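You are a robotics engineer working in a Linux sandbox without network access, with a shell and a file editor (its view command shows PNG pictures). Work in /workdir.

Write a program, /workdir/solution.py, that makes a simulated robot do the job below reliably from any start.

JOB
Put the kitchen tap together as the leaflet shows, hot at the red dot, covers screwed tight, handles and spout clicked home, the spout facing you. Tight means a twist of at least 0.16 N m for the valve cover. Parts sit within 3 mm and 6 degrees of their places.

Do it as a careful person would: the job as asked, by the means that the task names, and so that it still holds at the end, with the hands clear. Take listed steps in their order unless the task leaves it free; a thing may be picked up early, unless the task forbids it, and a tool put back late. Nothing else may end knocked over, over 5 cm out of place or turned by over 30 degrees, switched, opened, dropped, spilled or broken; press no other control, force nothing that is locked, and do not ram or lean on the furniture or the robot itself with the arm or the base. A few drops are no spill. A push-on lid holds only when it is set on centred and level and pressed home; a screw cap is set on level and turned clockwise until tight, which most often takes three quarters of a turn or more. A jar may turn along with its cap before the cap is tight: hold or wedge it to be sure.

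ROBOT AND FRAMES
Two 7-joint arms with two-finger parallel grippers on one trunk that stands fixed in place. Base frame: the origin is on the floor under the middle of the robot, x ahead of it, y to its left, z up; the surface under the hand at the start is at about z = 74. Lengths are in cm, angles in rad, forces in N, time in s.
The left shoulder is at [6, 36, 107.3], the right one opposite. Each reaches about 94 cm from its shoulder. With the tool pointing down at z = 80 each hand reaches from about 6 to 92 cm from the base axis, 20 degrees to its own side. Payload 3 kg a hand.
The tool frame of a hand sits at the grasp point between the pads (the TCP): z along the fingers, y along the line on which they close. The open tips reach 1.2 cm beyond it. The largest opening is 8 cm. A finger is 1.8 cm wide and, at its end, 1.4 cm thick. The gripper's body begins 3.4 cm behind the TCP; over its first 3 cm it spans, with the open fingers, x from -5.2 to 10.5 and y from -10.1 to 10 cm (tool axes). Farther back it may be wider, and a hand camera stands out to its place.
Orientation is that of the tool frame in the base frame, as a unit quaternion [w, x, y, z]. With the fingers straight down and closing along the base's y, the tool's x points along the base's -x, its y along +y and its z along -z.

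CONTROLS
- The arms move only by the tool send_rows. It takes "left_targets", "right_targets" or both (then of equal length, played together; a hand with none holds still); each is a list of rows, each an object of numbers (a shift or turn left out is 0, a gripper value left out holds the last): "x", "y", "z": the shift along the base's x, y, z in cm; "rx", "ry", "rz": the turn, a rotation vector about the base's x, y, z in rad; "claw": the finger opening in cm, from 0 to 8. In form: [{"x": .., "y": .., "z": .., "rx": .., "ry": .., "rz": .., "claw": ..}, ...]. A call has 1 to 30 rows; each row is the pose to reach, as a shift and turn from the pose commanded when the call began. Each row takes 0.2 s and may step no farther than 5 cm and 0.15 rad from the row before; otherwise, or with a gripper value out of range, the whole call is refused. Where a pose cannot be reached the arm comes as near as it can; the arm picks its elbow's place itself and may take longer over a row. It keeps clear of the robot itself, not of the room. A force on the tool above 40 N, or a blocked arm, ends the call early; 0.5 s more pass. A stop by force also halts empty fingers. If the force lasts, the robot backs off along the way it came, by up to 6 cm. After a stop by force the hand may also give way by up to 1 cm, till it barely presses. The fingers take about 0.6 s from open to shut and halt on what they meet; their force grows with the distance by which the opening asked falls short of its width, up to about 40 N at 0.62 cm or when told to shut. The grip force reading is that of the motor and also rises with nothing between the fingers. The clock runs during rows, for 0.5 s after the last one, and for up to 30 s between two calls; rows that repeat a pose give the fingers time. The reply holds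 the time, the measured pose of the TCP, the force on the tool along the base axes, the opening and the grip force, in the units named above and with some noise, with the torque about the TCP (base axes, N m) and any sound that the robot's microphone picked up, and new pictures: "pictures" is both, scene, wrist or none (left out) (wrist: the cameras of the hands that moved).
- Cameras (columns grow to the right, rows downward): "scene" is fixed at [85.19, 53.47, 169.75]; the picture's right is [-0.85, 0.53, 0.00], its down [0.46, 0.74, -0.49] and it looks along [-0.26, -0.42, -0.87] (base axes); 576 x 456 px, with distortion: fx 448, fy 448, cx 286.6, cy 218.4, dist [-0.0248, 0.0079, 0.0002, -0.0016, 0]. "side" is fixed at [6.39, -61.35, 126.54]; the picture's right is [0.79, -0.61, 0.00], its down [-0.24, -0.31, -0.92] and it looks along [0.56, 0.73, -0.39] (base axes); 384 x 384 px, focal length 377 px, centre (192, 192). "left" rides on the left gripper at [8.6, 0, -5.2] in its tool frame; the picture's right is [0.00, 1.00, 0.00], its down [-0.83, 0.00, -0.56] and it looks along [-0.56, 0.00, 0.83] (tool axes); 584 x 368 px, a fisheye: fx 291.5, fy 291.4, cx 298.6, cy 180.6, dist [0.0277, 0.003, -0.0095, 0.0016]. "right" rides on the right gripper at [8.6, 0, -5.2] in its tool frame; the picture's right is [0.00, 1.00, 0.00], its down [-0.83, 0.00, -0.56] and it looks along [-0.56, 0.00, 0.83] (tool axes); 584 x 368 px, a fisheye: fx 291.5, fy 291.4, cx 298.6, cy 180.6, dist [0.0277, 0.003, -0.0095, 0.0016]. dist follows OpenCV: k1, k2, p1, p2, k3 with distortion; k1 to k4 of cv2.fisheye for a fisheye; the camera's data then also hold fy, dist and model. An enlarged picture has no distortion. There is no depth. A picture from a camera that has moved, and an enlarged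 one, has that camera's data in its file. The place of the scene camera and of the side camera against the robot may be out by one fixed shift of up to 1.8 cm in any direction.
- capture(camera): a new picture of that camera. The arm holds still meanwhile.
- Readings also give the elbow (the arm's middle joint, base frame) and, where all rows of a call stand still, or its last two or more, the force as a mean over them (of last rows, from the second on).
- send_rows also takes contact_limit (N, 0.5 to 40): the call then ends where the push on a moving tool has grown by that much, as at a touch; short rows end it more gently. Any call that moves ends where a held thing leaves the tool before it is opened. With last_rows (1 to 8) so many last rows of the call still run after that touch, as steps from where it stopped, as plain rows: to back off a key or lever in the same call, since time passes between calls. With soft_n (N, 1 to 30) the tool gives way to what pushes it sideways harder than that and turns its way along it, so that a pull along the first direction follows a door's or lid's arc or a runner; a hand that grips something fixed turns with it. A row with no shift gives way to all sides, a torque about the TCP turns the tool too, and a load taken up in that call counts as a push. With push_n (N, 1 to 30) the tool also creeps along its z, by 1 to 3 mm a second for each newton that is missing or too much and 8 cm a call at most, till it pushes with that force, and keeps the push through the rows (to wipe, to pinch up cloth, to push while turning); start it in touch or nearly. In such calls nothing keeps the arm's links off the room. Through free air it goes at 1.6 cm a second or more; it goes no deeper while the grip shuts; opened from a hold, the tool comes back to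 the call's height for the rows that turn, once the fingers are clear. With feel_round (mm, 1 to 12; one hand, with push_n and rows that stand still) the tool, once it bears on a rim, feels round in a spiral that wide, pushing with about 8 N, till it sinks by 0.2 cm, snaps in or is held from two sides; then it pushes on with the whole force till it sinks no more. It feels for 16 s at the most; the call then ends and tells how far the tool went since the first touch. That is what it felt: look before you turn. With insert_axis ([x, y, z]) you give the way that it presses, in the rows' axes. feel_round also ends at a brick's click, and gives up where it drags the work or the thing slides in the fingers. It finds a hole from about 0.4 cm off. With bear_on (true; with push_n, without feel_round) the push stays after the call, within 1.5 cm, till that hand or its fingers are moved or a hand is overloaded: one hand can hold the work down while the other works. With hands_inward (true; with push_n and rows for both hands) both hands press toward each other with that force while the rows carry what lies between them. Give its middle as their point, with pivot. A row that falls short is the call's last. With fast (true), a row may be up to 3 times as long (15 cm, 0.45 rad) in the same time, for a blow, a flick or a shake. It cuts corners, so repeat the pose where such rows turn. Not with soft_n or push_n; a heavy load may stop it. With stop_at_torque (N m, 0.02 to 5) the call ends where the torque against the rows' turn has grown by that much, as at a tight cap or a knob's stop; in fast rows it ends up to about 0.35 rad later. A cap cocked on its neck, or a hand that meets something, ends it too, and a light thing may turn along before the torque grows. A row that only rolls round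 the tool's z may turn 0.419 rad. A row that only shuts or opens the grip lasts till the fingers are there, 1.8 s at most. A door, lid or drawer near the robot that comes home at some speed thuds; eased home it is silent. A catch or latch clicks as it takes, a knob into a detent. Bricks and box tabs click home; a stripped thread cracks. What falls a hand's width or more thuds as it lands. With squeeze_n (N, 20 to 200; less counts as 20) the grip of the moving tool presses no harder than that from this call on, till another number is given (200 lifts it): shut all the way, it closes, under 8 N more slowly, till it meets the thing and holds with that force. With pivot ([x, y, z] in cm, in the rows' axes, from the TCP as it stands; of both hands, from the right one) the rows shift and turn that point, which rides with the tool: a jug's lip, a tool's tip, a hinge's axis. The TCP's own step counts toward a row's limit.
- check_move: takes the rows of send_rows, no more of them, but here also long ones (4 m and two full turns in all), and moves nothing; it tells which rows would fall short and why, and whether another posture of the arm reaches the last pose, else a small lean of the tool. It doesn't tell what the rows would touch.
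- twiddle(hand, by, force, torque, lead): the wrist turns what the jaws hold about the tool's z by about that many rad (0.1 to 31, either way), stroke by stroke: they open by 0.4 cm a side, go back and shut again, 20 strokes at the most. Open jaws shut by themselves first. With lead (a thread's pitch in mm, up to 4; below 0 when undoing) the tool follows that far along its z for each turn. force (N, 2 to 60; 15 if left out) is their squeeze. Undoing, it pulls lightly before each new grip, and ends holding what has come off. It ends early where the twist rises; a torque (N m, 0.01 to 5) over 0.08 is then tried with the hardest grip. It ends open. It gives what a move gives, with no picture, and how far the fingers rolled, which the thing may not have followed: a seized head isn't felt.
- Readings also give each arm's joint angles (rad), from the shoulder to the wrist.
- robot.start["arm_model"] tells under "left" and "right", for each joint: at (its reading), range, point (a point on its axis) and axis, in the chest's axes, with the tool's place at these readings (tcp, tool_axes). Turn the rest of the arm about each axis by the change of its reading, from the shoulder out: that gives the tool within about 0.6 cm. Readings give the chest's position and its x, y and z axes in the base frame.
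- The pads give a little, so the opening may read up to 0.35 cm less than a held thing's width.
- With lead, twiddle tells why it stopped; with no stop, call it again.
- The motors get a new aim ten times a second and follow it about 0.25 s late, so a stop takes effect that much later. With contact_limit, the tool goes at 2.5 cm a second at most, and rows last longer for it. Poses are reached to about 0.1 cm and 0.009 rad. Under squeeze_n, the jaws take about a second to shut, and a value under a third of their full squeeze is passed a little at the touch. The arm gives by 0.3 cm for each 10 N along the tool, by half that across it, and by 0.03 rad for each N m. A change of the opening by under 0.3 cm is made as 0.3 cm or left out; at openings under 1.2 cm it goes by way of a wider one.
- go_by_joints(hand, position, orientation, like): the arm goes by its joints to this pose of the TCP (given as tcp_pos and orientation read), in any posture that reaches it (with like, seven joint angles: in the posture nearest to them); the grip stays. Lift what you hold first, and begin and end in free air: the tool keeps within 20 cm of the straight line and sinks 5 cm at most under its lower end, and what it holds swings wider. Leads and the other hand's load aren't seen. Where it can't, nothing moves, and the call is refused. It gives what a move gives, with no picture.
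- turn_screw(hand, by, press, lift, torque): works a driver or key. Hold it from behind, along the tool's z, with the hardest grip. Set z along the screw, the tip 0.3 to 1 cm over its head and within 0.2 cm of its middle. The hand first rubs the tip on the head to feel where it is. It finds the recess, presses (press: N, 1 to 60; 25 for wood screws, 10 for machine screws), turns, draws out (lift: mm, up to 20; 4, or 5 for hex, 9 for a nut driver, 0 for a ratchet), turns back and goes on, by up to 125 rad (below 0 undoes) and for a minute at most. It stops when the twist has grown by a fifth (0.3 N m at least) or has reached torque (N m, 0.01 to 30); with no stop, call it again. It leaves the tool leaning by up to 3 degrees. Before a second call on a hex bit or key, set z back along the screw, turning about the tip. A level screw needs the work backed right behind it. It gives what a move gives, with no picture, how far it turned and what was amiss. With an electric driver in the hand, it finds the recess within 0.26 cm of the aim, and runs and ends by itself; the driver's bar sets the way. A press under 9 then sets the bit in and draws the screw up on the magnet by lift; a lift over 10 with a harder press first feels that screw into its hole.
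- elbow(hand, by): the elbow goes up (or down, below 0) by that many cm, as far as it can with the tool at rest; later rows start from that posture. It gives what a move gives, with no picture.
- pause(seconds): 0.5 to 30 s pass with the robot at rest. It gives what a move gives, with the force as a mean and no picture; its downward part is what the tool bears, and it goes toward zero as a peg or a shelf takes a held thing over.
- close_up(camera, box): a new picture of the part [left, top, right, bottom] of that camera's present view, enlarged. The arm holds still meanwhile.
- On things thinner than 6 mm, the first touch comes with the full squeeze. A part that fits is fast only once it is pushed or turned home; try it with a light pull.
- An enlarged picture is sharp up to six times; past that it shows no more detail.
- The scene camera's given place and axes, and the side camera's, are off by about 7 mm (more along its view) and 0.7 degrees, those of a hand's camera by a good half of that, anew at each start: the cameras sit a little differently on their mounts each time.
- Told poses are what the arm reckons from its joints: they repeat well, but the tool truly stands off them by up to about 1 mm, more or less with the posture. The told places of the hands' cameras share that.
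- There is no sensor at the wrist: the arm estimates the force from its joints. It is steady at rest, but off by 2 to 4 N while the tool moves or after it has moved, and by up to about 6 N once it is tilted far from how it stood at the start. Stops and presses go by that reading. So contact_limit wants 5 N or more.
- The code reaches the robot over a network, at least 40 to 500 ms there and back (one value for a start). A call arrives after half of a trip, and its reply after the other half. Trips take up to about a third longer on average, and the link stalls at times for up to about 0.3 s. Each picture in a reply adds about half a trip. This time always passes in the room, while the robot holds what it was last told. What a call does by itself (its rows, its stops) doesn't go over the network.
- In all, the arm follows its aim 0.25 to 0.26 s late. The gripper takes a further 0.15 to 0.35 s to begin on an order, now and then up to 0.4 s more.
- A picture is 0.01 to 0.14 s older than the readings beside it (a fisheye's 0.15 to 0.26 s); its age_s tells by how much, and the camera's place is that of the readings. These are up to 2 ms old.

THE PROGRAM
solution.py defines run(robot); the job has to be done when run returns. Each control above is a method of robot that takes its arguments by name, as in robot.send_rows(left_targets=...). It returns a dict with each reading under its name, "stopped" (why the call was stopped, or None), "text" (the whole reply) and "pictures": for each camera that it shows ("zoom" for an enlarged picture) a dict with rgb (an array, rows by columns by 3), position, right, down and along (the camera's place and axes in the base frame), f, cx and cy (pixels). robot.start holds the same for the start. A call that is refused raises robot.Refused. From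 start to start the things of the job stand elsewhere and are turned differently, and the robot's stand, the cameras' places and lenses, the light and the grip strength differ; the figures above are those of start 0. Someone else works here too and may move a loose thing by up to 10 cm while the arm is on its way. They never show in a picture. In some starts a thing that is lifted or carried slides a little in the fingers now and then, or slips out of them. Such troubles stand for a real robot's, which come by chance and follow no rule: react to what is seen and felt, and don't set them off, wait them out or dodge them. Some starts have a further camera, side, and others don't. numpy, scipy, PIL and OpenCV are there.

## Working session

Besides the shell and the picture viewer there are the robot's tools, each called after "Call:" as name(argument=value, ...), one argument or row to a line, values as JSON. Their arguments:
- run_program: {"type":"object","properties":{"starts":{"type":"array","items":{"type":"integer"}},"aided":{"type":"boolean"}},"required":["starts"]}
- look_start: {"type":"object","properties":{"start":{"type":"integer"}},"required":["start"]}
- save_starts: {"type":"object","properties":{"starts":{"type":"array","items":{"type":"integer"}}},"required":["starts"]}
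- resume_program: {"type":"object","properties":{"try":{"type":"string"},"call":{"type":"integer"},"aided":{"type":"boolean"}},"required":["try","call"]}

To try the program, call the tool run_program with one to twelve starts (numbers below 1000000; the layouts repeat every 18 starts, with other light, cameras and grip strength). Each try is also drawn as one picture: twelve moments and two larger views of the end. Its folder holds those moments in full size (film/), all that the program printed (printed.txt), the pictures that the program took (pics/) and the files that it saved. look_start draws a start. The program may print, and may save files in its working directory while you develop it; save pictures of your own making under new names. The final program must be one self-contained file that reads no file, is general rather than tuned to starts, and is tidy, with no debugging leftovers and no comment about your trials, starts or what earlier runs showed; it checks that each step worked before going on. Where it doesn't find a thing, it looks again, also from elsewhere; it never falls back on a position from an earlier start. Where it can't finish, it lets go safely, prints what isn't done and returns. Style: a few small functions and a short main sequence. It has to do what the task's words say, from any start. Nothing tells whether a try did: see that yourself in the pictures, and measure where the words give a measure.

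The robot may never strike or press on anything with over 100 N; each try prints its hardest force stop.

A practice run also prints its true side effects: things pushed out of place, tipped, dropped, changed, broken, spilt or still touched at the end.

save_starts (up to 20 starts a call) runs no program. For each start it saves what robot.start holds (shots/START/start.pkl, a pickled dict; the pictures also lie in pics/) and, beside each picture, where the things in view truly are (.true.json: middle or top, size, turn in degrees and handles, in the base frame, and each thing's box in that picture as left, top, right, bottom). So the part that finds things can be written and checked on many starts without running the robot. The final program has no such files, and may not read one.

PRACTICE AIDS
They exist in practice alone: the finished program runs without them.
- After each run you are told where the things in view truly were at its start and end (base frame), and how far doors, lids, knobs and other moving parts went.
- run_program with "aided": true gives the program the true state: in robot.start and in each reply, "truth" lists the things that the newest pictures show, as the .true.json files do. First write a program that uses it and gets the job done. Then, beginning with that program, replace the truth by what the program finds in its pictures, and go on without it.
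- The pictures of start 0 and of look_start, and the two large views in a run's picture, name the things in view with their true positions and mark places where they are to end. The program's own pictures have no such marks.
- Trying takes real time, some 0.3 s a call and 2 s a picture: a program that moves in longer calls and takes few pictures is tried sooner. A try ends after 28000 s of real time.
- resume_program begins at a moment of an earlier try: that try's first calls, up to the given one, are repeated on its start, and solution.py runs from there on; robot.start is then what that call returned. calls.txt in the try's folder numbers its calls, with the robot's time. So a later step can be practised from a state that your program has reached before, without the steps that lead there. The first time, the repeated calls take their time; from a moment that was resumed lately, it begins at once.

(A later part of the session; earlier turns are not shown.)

Call:
run_program(
  starts=[113,114,115,116,117,118,119,120,121,122,123,124],
)

```text
start 113: the program ran to its end; ended at 850 s after 290 calls; force stops 0; side effects: none; picture: runs/071_start113/film.png
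truly, at the start (base frame, cm): hot tap valve middle [63.9, 13.6, 77.0], turned -170.0 degrees; cold tap valve middle [64.3, 2.7, 77.0], turned 86.0 degrees; spout bush middle [57.7, -10.9, 75.4], turned -105.0 degrees; valve cover middle [91.4, 26.7, 75.3], turned -160.0 degrees; hot tap handle middle [59.5, -19.7, 75.6], turned -93.0 degrees; valve cover middle [68.4, 35.3, 75.3], turned 111.0 degrees; cold tap handle middle [63.1, -29.9, 75.6], turned 43.0 degrees; tap spout middle [79.9, -31.5, 75.2], turned -129.0 degrees
truly, at the end (base frame, cm): hot tap valve middle [74.5, 6.6, 85.5], turned 151.0 degrees; cold tap valve middle [74.5, -8.5, 85.5], turned 157.0 degrees; spout bush middle [74.4, -1.0, 83.3], turned -120.0 degrees; valve cover middle [74.5, -8.5, 85.1], turned 141.0 degrees; hot tap handle middle [74.5, 6.6, 88.6], turned -90.0 degrees; valve cover middle [74.5, 6.5, 85.1], turned 96.0 degrees; cold tap handle middle [74.5, -8.5, 88.6], turned 1.0 degrees; tap spout middle [68.5, -1.0, 91.9], turned -90.0 degrees
The tap is together.

start 114: the program ran to its end; ended at 742 s after 297 calls; force stops 0; side effects: none; picture: runs/071_start114/film.png
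truly, at the start (base frame, cm): hot tap valve middle [80.2, 18.2, 77.0], turned 54.0 degrees; cold tap valve middle [49.8, 30.3, 77.0], turned 89.0 degrees; spout bush middle [64.5, 27.3, 75.4], turned 70.0 degrees; valve cover middle [78.4, 32.1, 75.3], turned -23.0 degrees; hot tap handle middle [59.8, -15.8, 75.6], turned 75.0 degrees; valve cover middle [63.1, 39.5, 75.3], turned -31.0 degrees; cold tap handle middle [71.1, -23.2, 75.6], turned -177.0 degrees; tap spout middle [83.5, -23.6, 75.2], turned -129.0 degrees
truly, at the end (base frame, cm): cold tap valve middle [74.4, -3.5, 85.5], turned 90.0 degrees; spout bush middle [74.5, 4.0, 83.3], turned 82.0 degrees; valve cover middle [74.5, -3.5, 85.1], turned 2.0 degrees; hot tap handle middle [74.5, 11.6, 88.6], turned 90.0 degrees; valve cover middle [74.5, 11.5, 85.1], turned -56.0 degrees; cold tap handle middle [74.4, -3.5, 88.6], turned -179.0 degrees; tap spout middle [68.5, 4.0, 91.9], turned -90.0 degrees
The tap is together.

start 115: the program ran to its end; ended at 699 s after 303 calls; force stops 0; side effects: none; picture: runs/071_start115/film.png
truly, at the start (base frame, cm): hot tap valve middle [59.7, 15.3, 77.0], turned -42.0 degrees; cold tap valve middle [80.7, 10.1, 77.0], turned 34.0 degrees; spout bush middle [71.4, 49.4, 75.4], turned -3.0 degrees; valve cover middle [92.6, 31.3, 75.3], turned 84.0 degrees; hot tap handle middle [46.9, 0.2, 75.6], turned 57.0 degrees; valve cover middle [81.9, 38.2, 75.3], turned -119.0 degrees; cold tap handle middle [55.5, -19.7, 75.6], turned -18.0 degrees; tap spout middle [76.5, -23.1, 75.2], turned -130.0 degrees
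truly, at the end (base frame, cm): hot tap valve middle [69.4, 16.5, 85.5], turned -150.0 degrees; cold tap valve middle [69.4, 1.5, 85.5], turned 89.0 degrees; spout bush middle [71.4, 49.4, 75.4], turned -3.0 degrees; valve cover middle [69.3, 1.3, 87.8], turned 46.0 degrees; hot tap handle middle [46.9, 0.2, 75.6], turned 57.0 degrees; valve cover middle [69.5, 16.5, 85.1], turned -138.0 degrees; cold tap handle middle [55.5, -19.7, 75.6], turned -18.0 degrees; tap spout middle [76.5, -23.1, 75.2], turned -130.0 degrees
Trying again: the cover is not in its place.
Stopped: the cover is nowhere to be seen. Not done: cold cover, hot handle, cold handle, middle bush, middle spout.

start 116: the program ran to its end; ended at 714 s after 295 calls; force stops 0; side effects: none; picture: runs/071_start116/film.png
truly, at the start (base frame, cm): hot tap valve middle [46.2, 27.8, 77.0], turned -15.0 degrees; cold tap valve middle [54.3, -3.3, 77.0], turned 62.0 degrees; spout bush middle [42.9, -7.9, 75.4], turned -141.0 degrees; valve cover middle [78.9, 18.7, 75.3], turned -74.0 degrees; hot tap handle middle [52.8, -19.6, 75.6], turned 133.0 degrees; valve cover middle [68.0, 42.3, 75.3], turned -90.0 degrees; cold tap handle middle [56.2, -31.3, 75.6], turned 94.0 degrees; tap spout middle [73.4, -27.6, 75.2], turned -133.0 degrees; tap leaflet middle [94.5, -6.9, 87.3], turned -92.0 degrees
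truly, at the end (base frame, cm): hot tap valve middle [64.5, 6.5, 85.5], turned -30.0 degrees; cold tap valve middle [64.5, -8.5, 85.5], turned -30.0 degrees; spout bush middle [64.5, -1.0, 83.3], turned -175.0 degrees; valve cover middle [64.5, -8.5, 85.1], turned -121.0 degrees; hot tap handle middle [64.5, 6.5, 88.6], turned 179.0 degrees; valve cover middle [64.5, 6.5, 85.1], turned -124.0 degrees; cold tap handle middle [64.5, -8.5, 88.6], turned 90.0 degrees; tap spout middle [58.5, -1.0, 91.9], turned -90.0 degrees
Trying again: the handle is not where it was.
The tap is together.

start 117: the program ran to its end; ended at 764 s after 294 calls; force stops 0; side effects: none; picture: runs/071_start117/film.png
truly, at the start (base frame, cm): hot tap valve middle [63.5, -9.5, 77.0], turned 67.0 degrees; cold tap valve middle [64.1, 8.9, 77.0], turned -17.0 degrees; spout bush middle [68.4, 21.7, 75.4], turned -141.0 degrees; valve cover middle [83.8, 22.8, 75.3], turned -159.0 degrees; hot tap handle middle [47.0, -8.3, 75.6], turned -137.0 degrees; valve cover middle [78.6, 32.0, 75.3], turned -179.0 degrees; cold tap handle middle [55.3, -27.3, 75.6], turned -136.0 degrees; tap spout middle [82.4, -38.1, 75.2], turned -154.0 degrees
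truly, at the end (base frame, cm): hot tap valve middle [74.5, 1.6, 85.5], turned 29.0 degrees; cold tap valve middle [74.5, -13.5, 85.5], turned -31.0 degrees; spout bush middle [74.5, -6.0, 83.3], turned -112.0 degrees; valve cover middle [74.5, -13.5, 85.1], turned -166.0 degrees; hot tap handle middle [74.5, 1.6, 88.6], turned -89.0 degrees; valve cover middle [74.5, 1.5, 85.1], turned 155.0 degrees; cold tap handle middle [74.5, -13.5, 88.6], turned -180.0 degrees; tap spout middle [68.5, -6.0, 91.9], turned -90.0 degrees
The tap is together.

start 118: the program ran to its end; ended at 741 s after 288 calls; force stops 0; side effects: none; picture: runs/071_start118/film.png
truly, at the start (base frame, cm): hot tap valve middle [63.7, 47.8, 77.0], turned 149.0 degrees; cold tap valve middle [47.3, 23.3, 77.0], turned -106.0 degrees; spout bush middle [83.9, 32.4, 75.4], turned 14.0 degrees; valve cover middle [67.5, 39.7, 75.3], turned 172.0 degrees; hot tap handle middle [49.0, -22.7, 75.6], turned -156.0 degrees; valve cover middle [47.6, 36.4, 75.3], turned -94.0 degrees; cold tap handle middle [57.8, -21.8, 75.6], turned 88.0 degrees; tap spout middle [70.7, -16.7, 75.2], turned -121.0 degrees
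truly, at the end (base frame, cm): hot tap valve middle [64.5, 16.6, 85.5], turned 90.0 degrees; cold tap valve middle [64.5, 1.5, 85.5], turned -150.0 degrees; spout bush middle [64.6, 9.0, 83.3], turned -5.0 degrees; valve cover middle [64.5, 16.5, 85.1], turned 154.0 degrees; hot tap handle middle [64.5, 16.6, 88.6], turned -89.0 degrees; valve cover middle [64.5, 1.5, 85.1], turned -120.0 degrees; cold tap handle middle [64.5, 1.5, 88.6], turned 90.0 degrees; tap spout middle [58.5, 9.0, 91.9], turned -90.0 degrees
The tap is together.

start 119: the program ran to its end; ended at 759 s after 306 calls; force stops 0; side effects: none; picture: runs/071_start119/film.png
truly, at the start (base frame, cm): hot tap valve middle [63.8, 29.1, 77.0], turned 56.0 degrees; cold tap valve middle [53.5, 7.3, 77.0], turned -71.0 degrees; spout bush middle [86.3, 24.4, 75.4], turned -80.0 degrees; valve cover middle [82.7, 45.9, 75.3], turned -98.0 degrees; hot tap handle middle [58.1, -3.6, 75.6], turned -24.0 degrees; valve cover middle [74.9, 39.2, 75.3], turned -154.0 degrees; cold tap handle middle [66.1, -14.3, 75.6], turned 36.0 degrees; tap spout middle [82.2, -16.2, 75.2], turned -124.0 degrees
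truly, at the end (base frame, cm): hot tap valve middle [74.4, 16.5, 85.5], turned 29.0 degrees; cold tap valve middle [74.5, 1.5, 85.5], turned -30.0 degrees; spout bush middle [74.6, 9.0, 83.3], turned -66.0 degrees; valve cover middle [74.5, 16.5, 85.1], turned -162.0 degrees; hot tap handle middle [74.4, 16.5, 88.6], turned 0.0 degrees; valve cover middle [74.5, 1.5, 85.1], turned 175.0 degrees; cold tap handle middle [74.5, 1.5, 88.6], turned 0.0 degrees; tap spout middle [68.5, 9.0, 91.9], turned -90.0 degrees
The tap is together.

start 120: the program ran to its end; ended at 817 s after 322 calls; force stops 0; side effects: none; picture: runs/071_start120/film.png
truly, at the start (base frame, cm): hot tap valve middle [61.6, 27.5, 77.0], turned 63.0 degrees; cold tap valve middle [68.7, 28.6, 77.0], turned 86.0 degrees; spout bush middle [58.1, -8.2, 75.4], turned 156.0 degrees; valve cover middle [86.4, 34.2, 75.3], turned 38.0 degrees; hot tap handle middle [58.8, -16.4, 75.6], turned -65.0 degrees; valve cover middle [74.6, 37.7, 75.3], turned -62.0 degrees; cold tap handle middle [46.6, -23.1, 75.6], turned 23.0 degrees; tap spout middle [74.2, -32.4, 75.2], turned -122.0 degrees; tap leaflet middle [94.0, 7.2, 87.3], turned -89.0 degrees
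truly, at the end (base frame, cm): hot tap valve middle [69.6, 6.5, 85.5], turned -31.0 degrees; cold tap valve middle [69.5, -8.5, 85.5], turned 88.0 degrees; spout bush middle [69.6, -0.9, 83.3], turned 153.0 degrees; valve cover middle [69.5, -8.5, 85.1], turned -5.0 degrees; hot tap handle middle [69.6, 6.5, 88.6], turned 0.0 degrees; valve cover middle [69.5, 6.5, 85.1], turned -98.0 degrees; cold tap handle middle [69.5, -8.5, 88.6], turned 1.0 degrees; tap spout middle [63.5, -0.9, 91.9], turned -91.0 degrees
Trying again: the valve slipped out of the fingers.
The tap is together.

start 121: the program ran to its end; ended at 855 s after 328 calls; force stops 0; side effects: none; picture: runs/071_start121/film.png
truly, at the start (base frame, cm): hot tap valve middle [47.2, 22.3, 77.0], turned -173.0 degrees; cold tap valve middle [78.5, 26.3, 77.0], turned 89.0 degrees; spout bush middle [55.1, 9.6, 75.4], turned -127.0 degrees; valve cover middle [73.3, 48.8, 75.3], turned -20.0 degrees; hot tap handle middle [50.3, 2.0, 75.6], turned -2.0 degrees; valve cover middle [60.0, 45.5, 75.3], turned -100.0 degrees; cold tap handle middle [54.7, -11.1, 75.6], turned -99.0 degrees; tap spout middle [70.8, -16.1, 75.2], turned -119.0 degrees
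truly, at the end (base frame, cm): hot tap valve middle [64.5, 21.5, 85.5], turned -148.0 degrees; cold tap valve middle [64.5, 6.5, 85.5], turned -30.0 degrees; spout bush middle [64.6, 14.0, 83.3], turned -156.0 degrees; valve cover middle [64.5, 21.5, 85.1], turned -45.0 degrees; hot tap handle middle [64.5, 21.5, 88.6], turned 0.0 degrees; valve cover middle [64.5, 6.5, 85.1], turned -136.0 degrees; cold tap handle middle [64.5, 6.5, 88.6], turned -90.0 degrees; tap spout middle [58.5, 14.0, 91.9], turned -90.0 degrees
Trying again: the spout does not sit well in the jaws.
The tap is together.

start 122: the program ran to its end; ended at 786 s after 285 calls; force stops 0; side effects: none; picture: runs/071_start122/film.png
truly, at the start (base frame, cm): hot tap valve middle [71.1, -2.7, 77.0], turned 150.0 degrees; cold tap valve middle [76.6, 8.2, 77.0], turned 118.0 degrees; spout bush middle [50.1, -3.2, 75.4], turned 33.0 degrees; valve cover middle [78.3, 20.9, 75.3], turned 137.0 degrees; hot tap handle middle [48.6, -18.4, 75.6], turned 114.0 degrees; valve cover middle [68.4, 25.7, 75.3], turned 69.0 degrees; cold tap handle middle [42.8, -30.5, 75.6], turned 19.0 degrees; tap spout middle [72.5, -35.3, 75.2], turned -150.0 degrees
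truly, at the end (base frame, cm): cold tap valve middle [64.5, -13.5, 85.5], turned 91.0 degrees; spout bush middle [64.6, -5.9, 83.3], turned 5.0 degrees; valve cover middle [64.5, -13.5, 85.1], turned 53.0 degrees; hot tap handle middle [64.6, 1.5, 88.6], turned 90.0 degrees; valve cover middle [64.5, 1.5, 85.1], turned 39.0 degrees; cold tap handle middle [64.5, -13.5, 88.6], turned -1.0 degrees; tap spout middle [58.5, -6.1, 91.9], turned -89.0 degrees
The tap is together.

start 123: the program ran to its end; ended at 770 s after 286 calls; force stops 0; side effects: none; picture: runs/071_start123/film.png
truly, at the start (base frame, cm): hot tap valve middle [57.0, 17.1, 77.0], turned -63.0 degrees; cold tap valve middle [77.2, 17.6, 77.0], turned -52.0 degrees; spout bush middle [78.5, 37.4, 75.4], turned 133.0 degrees; valve cover middle [64.7, 49.1, 75.3], turned 175.0 degrees; hot tap handle middle [39.5, 0.8, 75.6], turned 61.0 degrees; valve cover middle [54.3, 34.7, 75.3], turned -174.0 degrees; cold tap handle middle [50.9, -22.0, 75.6], turned -84.0 degrees; tap spout middle [74.3, -22.8, 75.2], turned -119.0 degrees
truly, at the end (base frame, cm): hot tap valve middle [64.5, 16.6, 85.5], turned 83.0 degrees; spout bush middle [64.6, 9.0, 83.3], turned 114.0 degrees; valve cover middle [64.5, 16.5, 85.1], turned 178.0 degrees; hot tap handle middle [64.5, 16.6, 88.6], turned 91.0 degrees; valve cover middle [64.5, 1.5, 85.1], turned 160.0 degrees; cold tap handle middle [64.5, 1.5, 88.6], turned -90.0 degrees; tap spout middle [58.5, 9.0, 91.9], turned -90.0 degrees
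The tap is together.

start 124: the program ran to its end; ended at 765 s after 313 calls; force stops 0; side effects: none; picture: runs/071_start124/film.png
truly, at the start (base frame, cm): hot tap valve middle [83.6, 0.0, 77.0], turned -109.0 degrees; cold tap valve middle [51.5, 8.4, 77.0], turned -123.0 degrees; spout bush middle [52.1, -10.3, 75.4], turned -150.0 degrees; valve cover middle [84.2, 27.2, 75.3], turned 35.0 degrees; hot tap handle middle [52.9, -19.5, 75.6], turned -35.0 degrees; valve cover middle [57.7, 9.3, 75.3], turned 162.0 degrees; cold tap handle middle [69.0, -39.4, 75.6], turned -152.0 degrees; tap spout middle [83.4, -30.2, 75.2], turned -118.0 degrees; tap leaflet middle [98.8, 5.1, 87.3], turned -90.0 degrees
truly, at the end (base frame, cm): hot tap valve middle [69.5, 6.5, 85.5], turned -148.0 degrees; cold tap valve middle [69.5, -8.5, 85.5], turned -90.0 degrees; spout bush middle [69.5, -1.0, 83.3], turned -105.0 degrees; valve cover middle [69.5, 6.5, 85.1], turned -18.0 degrees; hot tap handle middle [69.5, 6.5, 88.6], turned 0.0 degrees; valve cover middle [69.5, -8.5, 85.1], turned 102.0 degrees; cold tap handle middle [69.5, -8.5, 88.6], turned -180.0 degrees; tap spout middle [63.5, -1.0, 91.9], turned -89.0 degrees
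Trying again: the cover is not where it was.
The tap is together.
```

```bash
cd /workdir; cat dev/ok.py | head -30; cat dev/v.py; grep -n "" runs/071_start115/log.txt | sed -n '60,200p' | cut -c1-170
```

```text
import sys,re,glob
# quick tally from logs
for d in sorted(glob.glob(f'/workdir/runs/{sys.argv[1]}')):
    t=open(d+'/log.txt').read()
    print(d[14:],'OK' if 'The tap is together' in t else 'FAIL',[m for m in re.findall(r'Trying again: the (.*)\.',t)])
from tools import *
import os
run=glob.glob(f'/workdir/runs/{sys.argv[1]}')[0];cols=int(sys.argv[2]);scale=float(sys.argv[3]);ims=[]
for n in sys.argv[4:]:
    for f in sorted(glob.glob(f'{run}/{int(n):03d}_*.pkl' if n.isdigit() else f'{run}/*_{n}.pkl')):
        d=load(f)
        for p in d.get('pics') or [d['pic']]:
            ims.append(sq(overlay(p,[(SH[d['kind']],d['pose'])] if d.get('kind') else [],text=f"{os.path.basename(f)[:-4]} {d.get('kind')} {d.get('score',0):.2f}")))
mont(ims,cols,'/workdir/dev/a.png',scale)
60:   fit 46 check_place cover 1.01 [81.88 38.16 74.    0.   -4.8 ]
61:   fit 47 check_place cover 0.97 [ 81.85  38.16  74.     0.   -11.28]
62:   fit 48 check_place cover 0.99 [ 81.85  38.16  74.     0.   -13.49]
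63:   fit 49 check_place cover 0.98 [81.85 38.16 74.    0.   -6.07]
64:   fit 50 check_load cover 0.97 [ 69.22  17.03  92.72   0.19 -28.38]
65:   fit 51 check_load cover 0.96 [ 69.22  17.03  92.72   0.19 -29.47]
66:   load True 3.68 [0.03 0.06 0.05] [ 0.   -0.   -0.02] true-fit None
67:   fit 52 socket_shift VALVE_HEAD 0.87 [  69.47   16.52   82.47    0.   -119.37]
68:  shift [-0.01  0.    0.  ]
69:  push 8 left 0.5 off [0.04 0.05] F [-0.1, 0.0, 2.9] True
70:   fit 53 inspect cover 1.01 [ 69.47  16.51  84.31   0.   -32.53]
71:   fit 54 inspect cover 1.02 [ 69.47  16.52  84.31   0.   -32.81]
72:   fit 55 inspect cover 1.01 [ 69.47  16.51  84.31   0.   -32.5 ]
73:   fit 56 inspect cover 1.01 [ 69.47  16.52  84.32   0.   -32.71]
74:   fit 57 inspect cover 0.38 [ 69.48  16.52  86.91   0.   -32.27]
75:  seen cover False (0.51, -3)
76:  touch screw_tight left [69.5 16.5 86.2 -0.  -0.   0.  -1. ]
77:  # 141 twiddle 339.5 fingers rolled: 18.85
78:  # 142 twiddle 361.2 fingers rolled: 0.017 STOP the twist at the wrist rose to the torque asked for
79:   fit 58 inspect cover 0.78 [ 69.49  16.53  83.81   0.   -28.14]
80:   fit 59 inspect cover 0.79 [ 69.48  16.53  83.82   0.   -31.82]
81:   fit 60 inspect cover 0.76 [ 69.48  16.53  83.82   0.   -32.08]
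82:   fit 61 inspect cover 0.76 [ 69.48  16.53  83.82   0.   -32.22]
83:   fit 62 inspect cover 0.32 [ 69.49  16.53  86.42   0.   -30.18]
84:  seen cover True (0.02, -2)
85:PLAN #147 cover  [92.5 31.4 74.   0. ] ('left', 3.8, array([92.3, 31.4, 76. , -0.2, -0.5, -0.4]), array([69.5,  1.6, 85.8, -0.5, -0.3, -1. ]), 0) cpu 0.4
86:   recognise 64 0.04 handle cold [88.93 40.8  74.    0.   65.83] cpu 2.5
87:   fit 65 check_place cover 0.83 [92.36 31.44 74.    0.   -9.08]
88:   fit 66 check_place cover 0.83 [92.36 31.44 74.    0.   -2.02]
89:   fit 67 check_place cover 0.8 [92.36 31.44 74.    0.    2.4 ]
90:   fit 68 check_place cover 0.76 [ 92.24  31.47  74.     0.   -13.64]
91:   fit 69 check_place cover 0.77 [ 92.24  31.47  74.     0.   -16.32]
92:   fit 70 check_place cover 0.79 [92.24 31.47 74.    0.   -4.48]
93:   fit 71 check_load cover -0.04 [ 67.79   4.6   91.94   0.11 -45.31]
94:   fit 72 check_load cover 0.56 [ 68.26   5.14  91.4    0.6  -45.23]
95:  LOAD True 3.63 [0.45 0.68 0.3 ] [-0.    0.01  0.01] true-fit None
96:   fit 73 socket_shift VALVE_HEAD 0.89 [69.43  1.58 82.47  0.   59.8 ]
97:  shift [-0.11  0.07  0.  ]
98:  push 8 left 2.91 off [-0.01  0.02] F [-3.1, -1.1, 1.4] True
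99:   fit 74 inspect cover 0.37 [ 69.51   1.5   83.69   0.   -44.81]
100:   fit 75 inspect cover 0.14 [ 69.53   1.51  83.94   0.   -44.77]
101:   fit 76 inspect cover 0.14 [ 69.55   1.53  84.54   0.   -44.74]
102:   fit 77 inspect cover 0.13 [ 69.52   1.49  83.97   0.   -44.75]
103:   fit 78 inspect cover 0.16 [ 69.56   1.51  84.49   0.   -44.68]
104:   fit 79 inspect cover 0.34 [ 69.53   1.54  83.69   0.   -44.9 ]
105:   fit 80 inspect cover 0.34 [ 69.52   1.54  83.71   0.   -44.92]
106:   fit 81 inspect cover 0.03 [ 69.55   1.53  86.61   0.   -44.77]
107:   fit 82 inspect cover 0.09 [ 69.56   1.51  86.58   0.   -49.22]
108:   fit 83 inspect cover 0.11 [ 69.53   1.54  86.4    0.   -44.81]
109:   fit 84 inspect cover 0.33 [ 69.5    1.51  83.79   0.   -44.89]
110:   fit 85 inspect cover 0.32 [ 69.5    1.52  83.79   0.   -44.9 ]
111:   fit 86 inspect cover 0.14 [ 69.57   1.53  83.89   0.   -44.74]
112:   fit 87 inspect cover 0.17 [ 69.54   1.51  85.2    0.   -44.72]
113:   fit 88 inspect cover 0.13 [ 69.53   1.52  85.21   0.   -44.8 ]
114:  seen cover False None
115:   fit 89 find_by_outline cover 0.31 [69.62  1.01 83.98  3.7  -3.6 ]
116:   fit 90 find_by_outline cover 0.27 [69.4   0.99 85.11  6.95  1.68]
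117:   fit 91 find_by_outline cover 0.26 [69.31  0.75 85.53  3.84  0.75]
118:   fit 92 find_by_outline cover 0.25 [68.22  5.31 85.61 89.93 89.36]
119:   fit 93 find_by_outline cover 0.26 [69.39  0.99 85.1   6.87 -0.44]
120:   fit 94 find_by_outline cover 0.24 [68.17  5.34 85.92 90.44 88.45]
121:   fit 95 find_by_outline cover 0.23 [69.26  0.74 85.93  4.97  2.61]
122:   fit 96 find_by_outline cover 0.27 [69.61  1.07 84.21  5.83 -1.6 ]
123:LEDGE 97 cover 0.31 [69.62  1.01 83.98  3.7  -3.6 ] cpu 8.3
124:Trying again: the cover is not in its place.
125:SURVEY 1
126:  loose [('handle', 'hot', 47.0, -0.0), ('bush', '', 71.3, 49.3), ('handle', 'cold', 55.7, -19.9), ('spout', '', 77.1, -22.5)]
127:   fit 99 find_by_outline cover 0.36 [65.13 30.28 76.91 95.28 90.16]
128:   fit 100 find_by_outline cover 0.31 [64.9  29.26 76.82 86.88 90.35]
129:   fit 101 find_by_outline cover 0.27 [ 67.49  29.27  77.05  93.05 -89.98]
130:   fit 102 find_by_outline cover 0.37 [67.14 32.63 77.22 94.1   0.28]
131:   fit 103 find_by_outline cover 0.36 [ 65.09  28.62  76.43  84.72 -89.87]
132:   fit 104 find_by_outline cover 0.16 [67.16 33.43 77.69 88.72  1.93]
133:   fit 105 find_by_outline cover 0.16 [76.99 33.53 77.83 89.44 -0.93]
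134:   fit 106 find_by_outline cover 0.34 [77.01 32.69 76.84 94.08  0.55]
135:LEDGE 107 cover 0.37 [67.14 32.63 77.22 94.1   0.28] cpu 2.2
136:   fit 108 find_by_outline cover 0.36 [63.84 -0.32 80.13 85.01 90.22]
137:   fit 109 find_by_outline cover 0.46 [63.75 16.91 80.   87.92 89.96]
138:   fit 110 find_by_outline cover 0.45 [63.76 17.27 79.7  88.2  89.8 ]
139:   fit 111 find_by_outline cover 0.44 [63.76 18.18 80.01 87.94 89.3 ]
140:   fit 112 find_by_outline cover 0.34 [ 66.43  -0.3   80.35  94.96 -89.4 ]
141:   fit 113 find_by_outline cover 0.36 [ 66.32  17.38  79.75  89.78 -91.54]
142:   fit 114 find_by_outline cover 0.35 [ 66.32  17.39  79.73  89.64 -91.35]
143:   fit 115 find_by_outline cover 0.38 [63.89  4.15 79.39 84.78 90.36]
144:LEDGE 116 cover 0.46 [63.75 16.91 80.   87.92 89.96] cpu 5.8
145:SURVEY 2
146:  loose [('handle', 'hot', 47.0, -0.0), ('bush', '', 71.3, 49.3), ('handle', 'cold', 55.7, -19.9), ('spout', '', 77.1, -22.5)]
147:   fit 118 find_by_outline cover 0.33 [64.94 29.27 76.57 86.85 90.36]
148:   fit 119 find_by_outline cover 0.31 [ 64.93  29.35  74.97  82.44 -89.71]
149:   fit 120 find_by_outline cover 0.38 [65.11 28.86 77.09 95.23 90.3 ]
150:   fit 121 find_by_outline cover 0.35 [ 67.58  30.86  75.87  93.12 -89.89]
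151:   fit 122 find_by_outline cover 0.36 [67.09 32.67 77.05 94.21  0.39]
152:   fit 123 find_by_outline cover 0.28 [ 65.1   29.94  76.18  82.4  -89.76]
153:   fit 124 find_by_outline cover 0.15 [67.18 33.41 77.8  88.58  2.25]
154:   fit 125 find_by_outline cover 0.32 [76.93 32.7  77.05 94.15  0.68]
155:LEDGE 126 cover 0.38 [65.11 28.86 77.09 95.23 90.3 ] cpu 2.0
156:   fit 127 find_by_outline cover 0.46 [63.78 17.43 79.89 88.11 89.77]
157:   fit 128 find_by_outline cover 0.46 [63.76 16.72 80.4  87.74 89.88]
158:   fit 129 find_by_outline cover 0.45 [64.03 -0.94 79.09 87.52 90.34]
159:   fit 130 find_by_outline cover 0.44 [63.78 18.17 80.05 87.9  89.12]
160:   fit 131 find_by_outline cover 0.36 [63.89  3.81 79.66 84.8  90.16]
161:   fit 132 find_by_outline cover 0.33 [ 66.49  -0.43  80.09  94.92 -89.58]
162:   fit 133 find_by_outline cover 0.35 [63.97  2.48 78.88 84.77 90.21]
163:   fit 134 find_by_outline cover 0.41 [ 66.36  17.35  80.18  91.88 -90.37]
164:LEDGE 135 cover 0.46 [63.78 17.43 79.89 88.11 89.77] cpu 5.7
165:SURVEY 3
166:   recognise 136 0.24 handle cold [ 72.42  -7.76  74.82  48.13 -37.37] cpu 2.9
167:   recognise 137 0.23 handle cold [ 71.37  -6.13  74.82  48.13 -37.42] cpu 2.8
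168:   recognise 138 0.19 handle cold [ 69.62  -5.48  74.82  48.13 -27.73] cpu 2.4
169:  loose [('handle', 'hot', 47.0, -0.0), ('bush', '', 71.3, 49.3), ('handle', 'cold', 55.7, -19.9), ('spout', '', 77.1, -22.5)]
170:   fit 140 find_by_outline cover 0.32 [64.9  29.3  76.8  86.78 90.31]
171:   fit 141 find_by_outline cover 0.28 [ 65.01  29.16  75.65  82.21 -89.71]
172:   fit 142 find_by_outline cover 0.37 [67.09 32.66 77.09 94.26  0.27]
173:   fit 143 find_by_outline cover 0.28 [ 67.5   29.29  76.99  93.18 -89.88]
174:   fit 144 find_by_outline cover 0.38 [65.09 28.92 76.87 95.13 90.26]
175:   fit 145 find_by_outline cover 0.14 [67.16 33.42 77.74 88.67  2.18]
176:   fit 146 find_by_outline cover 0.1 [77.29 31.6  77.02 90.42 -3.16]
177:   fit 147 find_by_outline cover 0.32 [76.93 32.71 76.97 94.17  0.75]
178:LEDGE 148 cover 0.38 [65.09 28.92 76.87 95.13 90.26] cpu 2.8
179:   fit 149 find_by_outline cover 0.45 [63.96 -0.53 79.84 87.64 90.26]
180:   fit 150 find_by_outline cover 0.45 [63.74 17.28 79.72 88.46 89.85]
181:   fit 151 find_by_outline cover 0.46 [63.72 16.69 80.44 87.89 89.9 ]
182:   fit 152 find_by_outline cover 0.45 [63.75 17.8  79.63 88.56 89.65]
183:   fit 153 find_by_outline cover 0.36 [63.91  3.87 79.29 84.63 90.16]
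184:   fit 154 find_by_outline cover 0.48 [63.75 18.17 80.04 88.52 89.09]
185:   fit 155 find_by_outline cover 0.34 [ 66.45  -0.35  80.24  94.98 -89.83]
186:   fit 156 find_by_outline cover 0.38 [63.83  4.98 80.14 84.83 90.39]
187:LEDGE 157 cover 0.48 [63.75 18.17 80.04 88.52 89.09] cpu 5.1
188:SURVEY 4
189:  loose [('handle', 'hot', 47.0, -0.0), ('bush', '', 71.3, 49.3), ('handle', 'cold', 55.7, -19.9), ('spout', '', 77.1, -22.5)]
190:   fit 159 find_by_outline cover 0.33 [64.9  29.26 76.84 86.71 90.33]
191:   fit 160 find_by_outline cover 0.37 [65.16 30.01 77.71 95.36 90.14]
192:   fit 161 find_by_outline cover 0.29 [ 64.96  29.33  75.18  82.42 -88.37]
193:   fit 162 find_by_outline cover 0.36 [67.1  32.63 77.06 94.23  0.19]
194:   fit 163 find_by_outline cover 0.29 [ 67.49  29.26  77.08  93.2  -90.07]
195:   fit 164 find_by_outline cover 0.16 [67.18 33.43 77.84 88.89  1.96]
196:   fit 165 find_by_outline cover 0.33 [76.94 32.68 76.94 94.2   0.4 ]
197:   fit 166 find_by_outline cover 0.26 [ 67.06  27.4   77.47  97.05 178.68]
198:LEDGE 167 cover 0.37 [65.16 30.01 77.71 95.36 90.14] cpu 2.6
199:   fit 168 find_by_outline cover 0.35 [63.84 -0.28 80.14 84.97 90.18]
200:   fit 169 find_by_outline cover 0.45 [63.77 17.21 79.42 88.26 89.98]
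```

View /workdir/runs/071_start115/film.png

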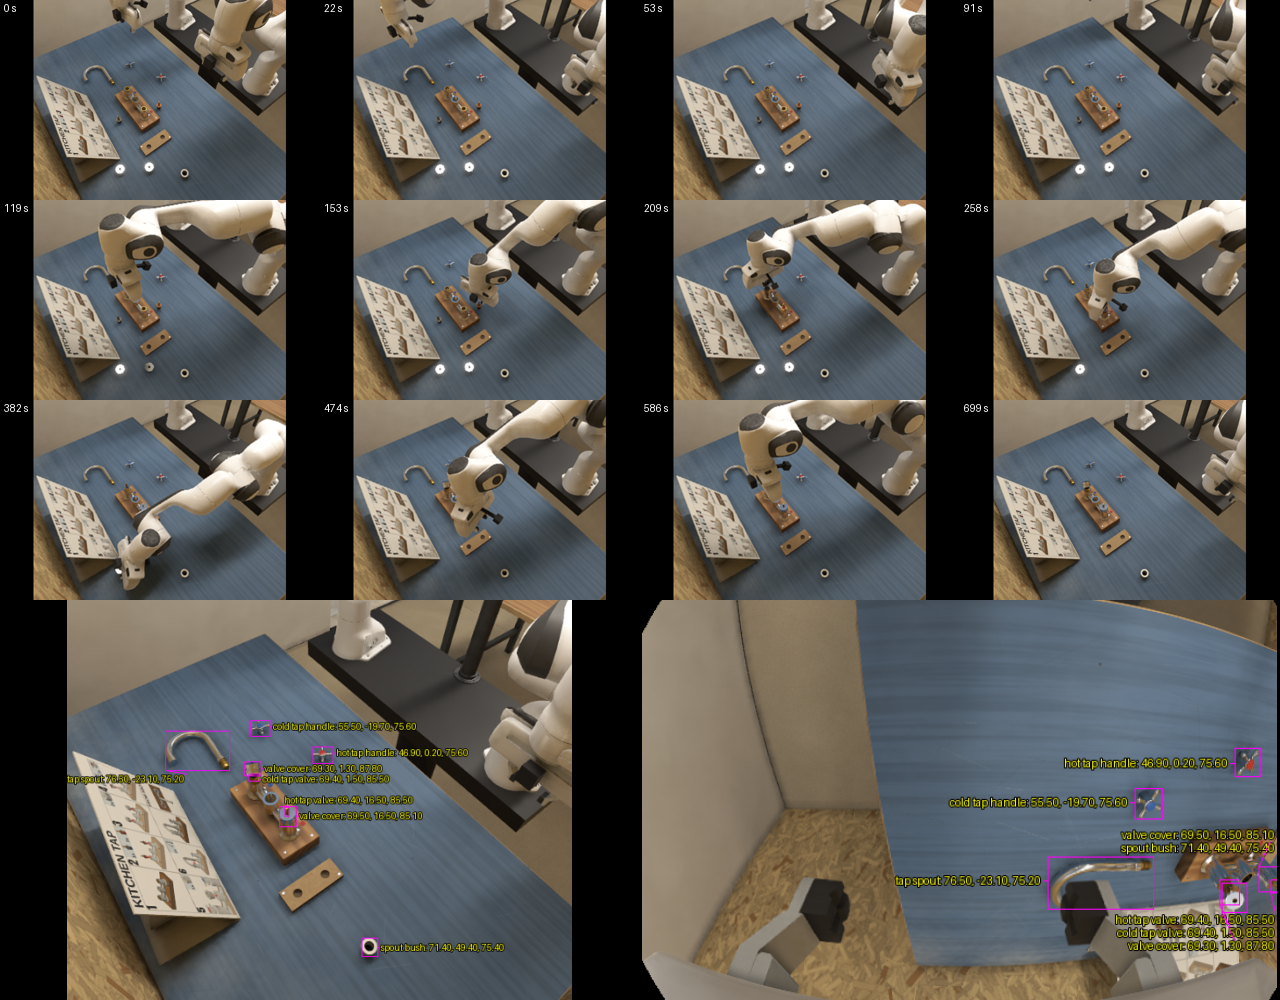

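```bash
cd /workdir/dev; python3 v.py 071_start115 4 0.62 70 71 72 73 74 79 84 97
```

```text
(no output)
```

View /workdir/dev/a.png

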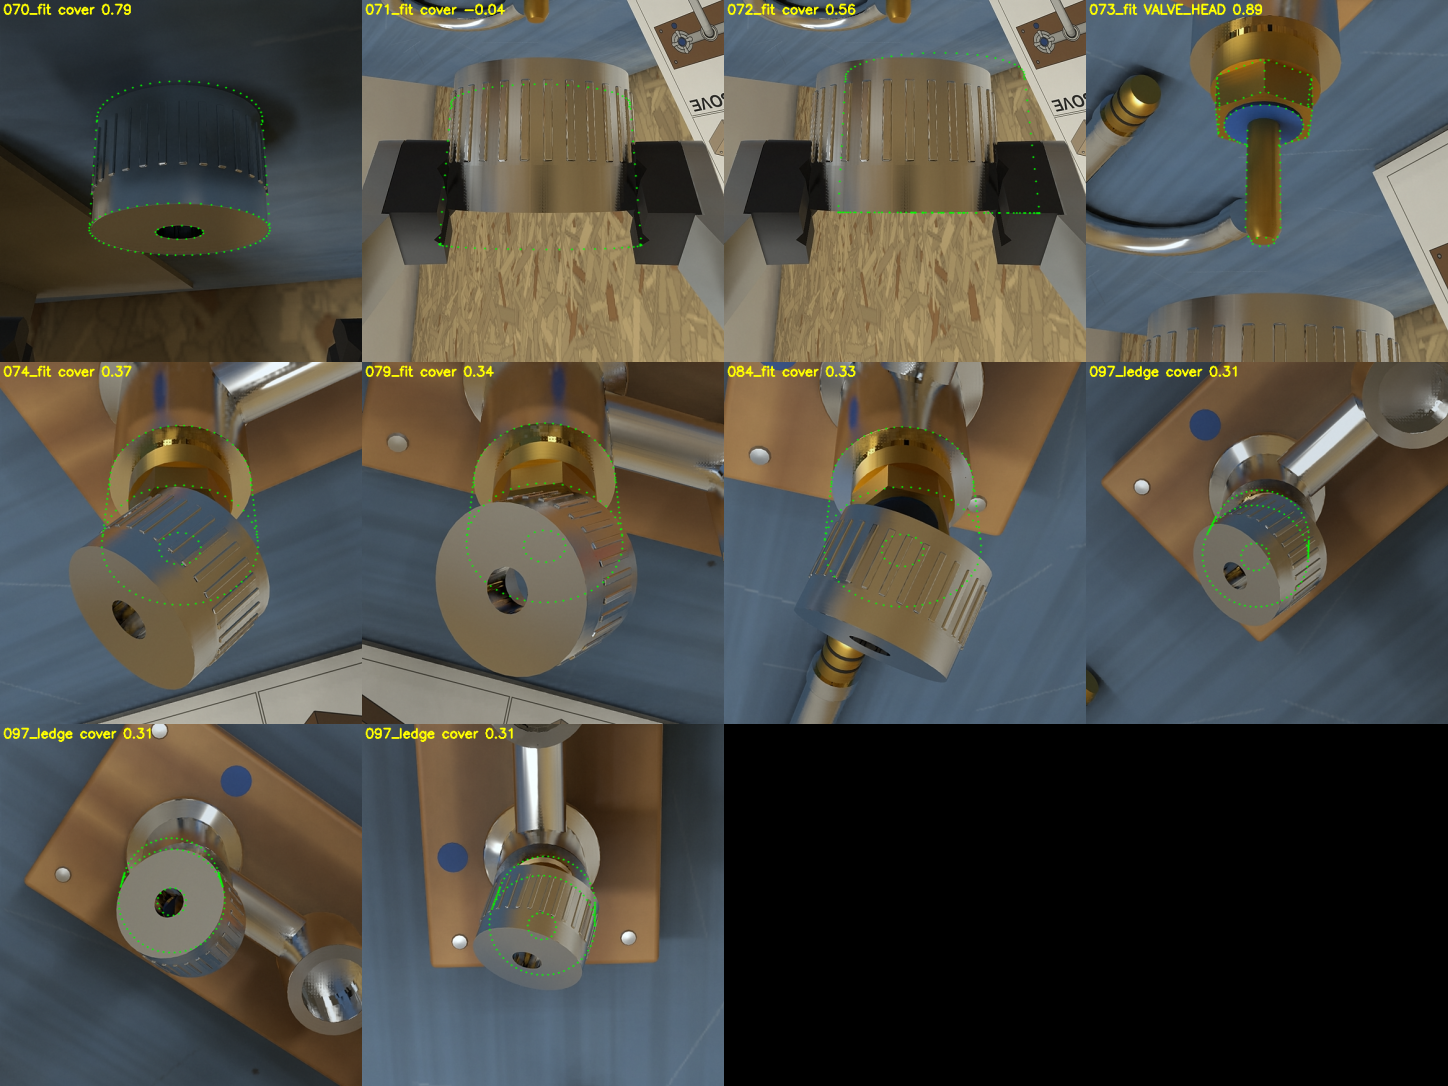

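```bash
cd /workdir/dev; cat src/30_vision.py
```

```text
# ---------------------------------------------------------------- pictures

FINGER_ROW = 245  # below this row a hand's camera sees its own fingers


class Picture:
    """A picture with its lens and the camera's pose (x right, y down, z along)."""

    def __init__(self, data, mount=np.eye(4)):
        self.rgb, self.fisheye = data["rgb"], data.get("model") == "fisheye"
        self.focal = np.array([data["f"], data.get("fy", data["f"])])
        self.centre, self.dist = np.array([data["cx"], data["cy"]]), data.get("dist")
        self.told = pose(data["position"])
        self.told[:3, :3] = np.column_stack([data["right"], data["down"], data["along"]])
        self.pose = self.told @ mount
        self.smooth = cv2.GaussianBlur(self.rgb.astype(np.float32), (0, 0), 1.0)
        self.fields = {}

    @property
    def eye(self):
        return self.pose[:3, 3]

    def bend(self, off_axis):
        return 1 + sum(k * off_axis ** (2 * i + 2) for i, k in enumerate(self.dist))

    def project(self, points):
        p = (points - self.eye) @ self.pose[:3, :3]
        if not self.fisheye:
            return self.centre + self.focal * p[..., :2] / np.maximum(p[..., 2:], 1.0)
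        off_axis = np.minimum(np.arctan2(norm(p[..., :2]), p[..., 2]), 1.5)[..., None]
        return self.centre + self.focal * unit(p[..., :2]) * off_axis * self.bend(off_axis)

    def meet(self, pixel, point, normal=Z):
        """Where the ray through a pixel meets a plane."""
        q = (np.asarray(pixel, float) - self.centre) / self.focal
        if self.fisheye:
            off_axis = bent = norm(q)[..., None]
            for _ in range(6):
                off_axis = bent / self.bend(off_axis)
            q = unit(q) * np.tan(np.minimum(off_axis, 1.5))
        ray = np.concatenate([q, np.ones_like(q[..., :1])], axis=-1) @ self.pose[:3, :3].T
        return self.eye + ray * ((point - self.eye) @ normal / (ray @ normal))[..., None]

    def scale(self, point):
        """Pixels per cm at a point."""
        return self.focal[0] / max(norm(point - self.eye) if self.fisheye else (point - self.eye) @ self.pose[:3, 2], 1)

    def shows(self, pixels, border=2):
        return np.all((pixels > border) & (pixels < np.array(self.rgb.shape[1::-1]) - border), axis=-1)

    def colours(self, pixels):
        pixels = pixels.reshape(-1, *pixels.shape[-2:]).astype(np.float32)
        return cv2.remap(self.smooth, pixels, None, cv2.INTER_LINEAR, borderMode=cv2.BORDER_REPLICATE)

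    @cached_property
    def tint(self):
        """How blue rather than red each pixel is, whatever its brightness."""
        return np.log((self.smooth[..., 2] + 12) / (self.smooth[..., 0] + 12))

    def ground(self):
        """The point of the table's plane that each pixel looks at."""
        return self.meet(np.dstack(np.indices(self.tint.shape)[::-1]), TABLE * Z)

    def things(self, table_tint):
        """Mask of the pixels that differ in tint from the bare table round them, or glare."""
        light = self.smooth.sum(2)
        glare = light > 1.7 * np.median(light)
        bare = ((np.abs(self.tint - table_tint) < 0.2) & ~glare).astype(np.float32)
        total, weight = (cv2.blur(cv2.blur(a, (41, 41)), (41, 41)) for a in (self.tint * bare, bare))
        return glare | (np.abs(self.tint - (total + 0.01 * table_tint) / (weight + 0.01)) > 0.14)

    def mask(self, shape, T, margin=0.0):
        """Mask of the pixels that a thing covers, grown by a margin."""
        mask, width = np.zeros(self.tint.shape, np.uint8), round(2 * margin * self.scale(apply(T, shape.middle)))
        for piece in shape.pieces:
            hull = cv2.convexHull(np.round(self.project(apply(T, piece))).astype(np.int32))
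            cv2.fillConvexPoly(mask, hull, 1)
            cv2.polylines(mask, [hull], True, 1, max(1, width))
        return mask > 0

    def trace(self, T, points, tangents):
        """Pixels and unit normals of an outline."""
        pixels = self.project(apply(T, points))
        along = unit(self.project(apply(T, points + 0.01 * tangents)) - pixels)
        return pixels, along[:, ::-1] * [1, -1]

    def edge_field(self, shrink):
        """Edge directions (doubled angles, of length about 1) in the picture shrunk by a factor."""
        if shrink not in self.fields:
            small = cv2.GaussianBlur(self.rgb.astype(np.float32), (0, 0), 0.7 * shrink)[::shrink, ::shrink]
            gy, gx = np.gradient(small, axis=(0, 1))
            energy = (gx * gx + gy * gy).sum(2)
            doubled = np.dstack([(gx * gx - gy * gy).sum(2), 2 * (gx * gy).sum(2)])
            usual = 0.6 * energy + 0.4 * cv2.GaussianBlur(energy, (0, 0), 2.0) + 6 * np.median(energy) + 4
            self.fields[shrink] = np.pad(doubled / usual[..., None], ((1, 1), (1, 1), (0, 0)))
        return self.fields[shrink]

    def nearest_edges(self, pixels, normals, reach):
        """The clearest edge within reach pixels along each normal, and whether there is one."""
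        steps = np.arange(-reach - 1, reach + 1.1, 0.5)
        profile = self.colours(pixels[:, None] + normals[:, None] * steps[:, None])
        slope, steps = norm(profile[:, 2:] - profile[:, :-2]), steps[1:-1]
        best = np.argmax((slope * (1 - 0.7 * (steps / (reach + 1)) ** 2))[:, 1:-1], axis=1) + 1
        before, peak, after = (slope[np.arange(len(best)), best + k] for k in (-1, 0, 1))
        between = np.clip(0.5 * (before - after) / np.minimum(before - 2 * peak + after, -1e-6), -1, 1)
        return pixels + normals * (steps[best] + 0.5 * between)[:, None], self.shows(pixels, reach) & (peak > 3)


# ---------------------------------------------------------------- fitting shapes to pictures

def best_fit(scored):
    return max(scored, key=lambda item: item[0])


def agreement(picture, shape, T, cell, reach=0.0):
    """How well a thing's outline lies on edges (up to about 1), at its best shift within reach, and that shift."""
    scale = picture.scale(apply(T, shape.middle))
    shrink = max(1, round(scale * cell))
    edges, steps = picture.edge_field(shrink), int(np.ceil(reach * scale / shrink))
    pixels, normals = picture.trace(T, *shape.outline(T, picture.eye))
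    doubled = np.column_stack([normals[:, 0] ** 2 - normals[:, 1] ** 2, 2 * normals[:, 0] * normals[:, 1]])
    cells = np.round(pixels / shrink).astype(int)[:, :, None] + np.arange(-steps, steps + 1) + 1
    columns, rows = np.clip(cells[:, 0], 0, edges.shape[1] - 1), np.clip(cells[:, 1], 0, edges.shape[0] - 1)
    scores = np.einsum("nijk,nk->ij", edges[rows[:, :, None], columns[:, None, :]], doubled) / len(pixels)
    return scores.max(), (np.array(np.unravel_index(scores.argmax(), scores.shape))[::-1] - steps) * shrink


def search(picture, shape, guesses, reach, normal=Z, cell=0.08):
    """The guesses, each shifted by up to reach in a plane to where it suits the picture, best first."""
    found = []
    for T in guesses:
        middle = apply(T, shape.middle)
        score, shift = agreement(picture, shape, T, cell, reach)
        found.append((score, pose(picture.meet(picture.project(middle) + shift, middle, normal) - middle) @ T))
    return [T for _, T in sorted(found, key=lambda item: -item[0])]


def refine(pictures, shape, T, spread, axes=np.eye(4), reaches=(0.16, 0.08, 0.04, 0.03)):
    """Score and pose near T at which the outline lies on edges. spread: three shifts and three turns along axes."""
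    pivot = axes.copy()
    pivot[:3, 3] = apply(T, shape.middle)
    rest, spread, x = inv(pivot) @ T, np.array(spread, float), np.zeros(6)

    def moved(x):
        return pivot @ pose(*(x * spread).reshape(2, 3)) @ rest

    def misses(x):
        rows = np.concatenate([((picture.project(apply(moved(x), points)) - edges) * normals).sum(1)
                               for picture, points, edges, normals in targets])
        return np.r_[np.sign(rows) * np.sqrt(np.log1p(rows ** 2)), x]

    for reach in reaches:
        targets = []
        for picture in pictures:
            points, tangents = shape.outline(T, picture.eye)
            pixels, normals = picture.trace(T, points, tangents)
            width = max(2, round(reach * picture.scale(pivot[:3, 3])))
            edges, valid = picture.nearest_edges(pixels, normals, width)
            targets.append((picture, points[valid], edges[valid], normals[valid] / (0.3 * width)))
        x = least_squares(misses, x, max_nfev=8).x
        T = moved(x)
    return float(np.mean([agreement(picture, shape, T, 0.035)[0] for picture in pictures])), T


def place_outline(views, frame, size, poses):
    """Score and pose on the table at which a rectangle has things inside it and bare table round it."""
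    def scores(poses, gap):
        inner, outer = (apply(frame, np.vstack([line(a, b, 2.5)[0] for a, b in rectangle(*(np.array(size) + g))]))
                        for g in (-gap, gap))
        total = 0
        for points, sign in ((inner, 1), (outer[outer[:, 2] < 8], -1)):
            points = np.einsum("pij,nj->pni", poses[:, :3, :3], points) + poses[:, None, :3, 3]
            seen = things = 0
            for picture, mask in views:
                pixels = picture.project(points)
                valid = picture.shows(pixels) & (pixels[..., 1] < FINGER_ROW)
                columns, rows = np.moveaxis(np.round(pixels).astype(int) * valid[..., None], -1, 0)
                seen, things = seen + valid, things + mask[rows, columns] * valid
            total = total + sign * ((things + 0.05) / (seen + 0.1)).mean(1)
        return total

    best = poses[scores(poses, 1.6).argmax()]
    for step in (0.6, 0.2):
        poses = np.array([best @ pose((i * step, j * step, 0), 0.05 * k * step * Z)
                          for i, j, k in product(range(-4, 5), repeat=3)])
        best = poses[(scores(poses, 1.2) + scores(poses, 0.7) + scores(poses, 0.3)).argmax()]
    return scores(best[None], 1.6)[0], best


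def overlap(picture, things, shape, T):
    """How well a thing at T accounts for the pixels that are not table (0 to 1)."""
    inside, near = picture.mask(shape, T, 0.1), picture.mask(shape, T, 0.9)
    covered = (things & inside).sum()
    return covered / max((things & near).sum(), 1) * min(1, covered / (0.45 * max(inside.sum(), 1)))


def colour_of(picture, kind, T):
    """Whether a part is hot (red) or cold (blue), if that shows."""
    if not kind.marks:
        return ""
    points = np.array([apply(spin(a), [r, 0, z]) for r, z in kind.marks for a in turns(24)])
    hidden = np.any([rod.hides(points, apply(inv(T), picture.eye)) for rod in kind.shape.rods], axis=0)
    red, green, blue = picture.colours(picture.project(apply(T, points)))[0].T + 12
    hot, cold = (~hidden & (red > 1.6 * green)).sum(), (~hidden & (blue > 1.1 * red)).sum()
    return "" if max(hot, cold) < 6 else "hot" if hot > cold else "cold"


def by_knurl(picture, T):
    """The pose of a cover seen from the side, its foot being the end that the knurl lies nearer to."""
    facing = bearing(apply(inv(T), picture.eye))
    arcs = [[apply(spin(facing + a), [1.9, 0, z]) for a in np.linspace(-0.7, 0.7, 60)] for z in (0.6, 2.0)]
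    foot, top = np.median(norm(np.diff(picture.colours(picture.project(apply(T, arcs))), n=2, axis=1)), axis=1)
    return T @ pose(2 * COVER.shape.middle, np.pi * X) if top > 2.5 * foot else T


ON_TABLE = (0.3, 0.3, 0, 0, 0, 0.1)


def settle(picture, things, kind, T, reach, tries=1):
    """Score (about 1 if it is there) and pose of a part that rests on the table within reach of T."""
    middle, cell = pose(apply(T, kind.shape.middle)), max(0.08, 0.02 * kind.shape.radius)
    guesses = [middle @ spin(a) @ inv(middle) @ T for a in np.linspace(-0.16, 0.16, 9)]
    score, T = best_fit(refine([picture], kind.shape, T, ON_TABLE, reaches=(2 * cell, cell, 0.04, 0.03))
                        for T in search(picture, kind.shape, guesses, reach, cell=cell)[:tries])
    if kind is COVER and abs(T[2, 2]) < 0.5:
        T = by_knurl(picture, T)
    return score * overlap(picture, things, kind.shape, T) / kind.clarity, T


def recognise(picture, things, pixel, kinds, reach):
    """Score and part, of the given kinds, that suit the picture best near a pixel."""
    found = []
    for kind, rest in ((kind, rest) for kind in kinds for rest in kind.rests):
        guesses, coarse = [], max(0.12, 0.035 * kind.shape.radius)
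        for T in kind.on_table(*rest):
            middle = apply(T, kind.shape.middle)
            guesses.append(pose(picture.meet(pixel, middle) - middle) @ T)
        for T in search(picture, kind.shape, guesses, reach, cell=coarse)[:2]:
            score, T = settle(picture, things, kind, T, 3 * coarse)
            found.append((score, Part(kind, T, colour_of(picture, kind, T))))
    return best_fit(found)


def find_by_outline(pictures, kind, spots):
    """Score and pose of a part that rests near one of some spots, going by its edges in several pictures."""
    resting, found = [T for rest in kind.rests for T in kind.on_table(*rest)], []
    for picture, spot in product(pictures, spots):
        guesses = [pose(spot - np.r_[apply(T, kind.shape.middle)[:2], TABLE]) @ T for T in resting]
        found += search(picture, kind.shape, guesses, 3, cell=0.15)[:3]
    found.sort(key=lambda T: -sum(agreement(picture, kind.shape, T, 0.1, 0.3)[0] for picture in pictures))
    return best_fit(refine(pictures, kind.shape, T, [0.3] * 3 + [0.1] * 3, reaches=(0.3, 0.2, 0.12, 0.06))
                    for T in found[:8])
```

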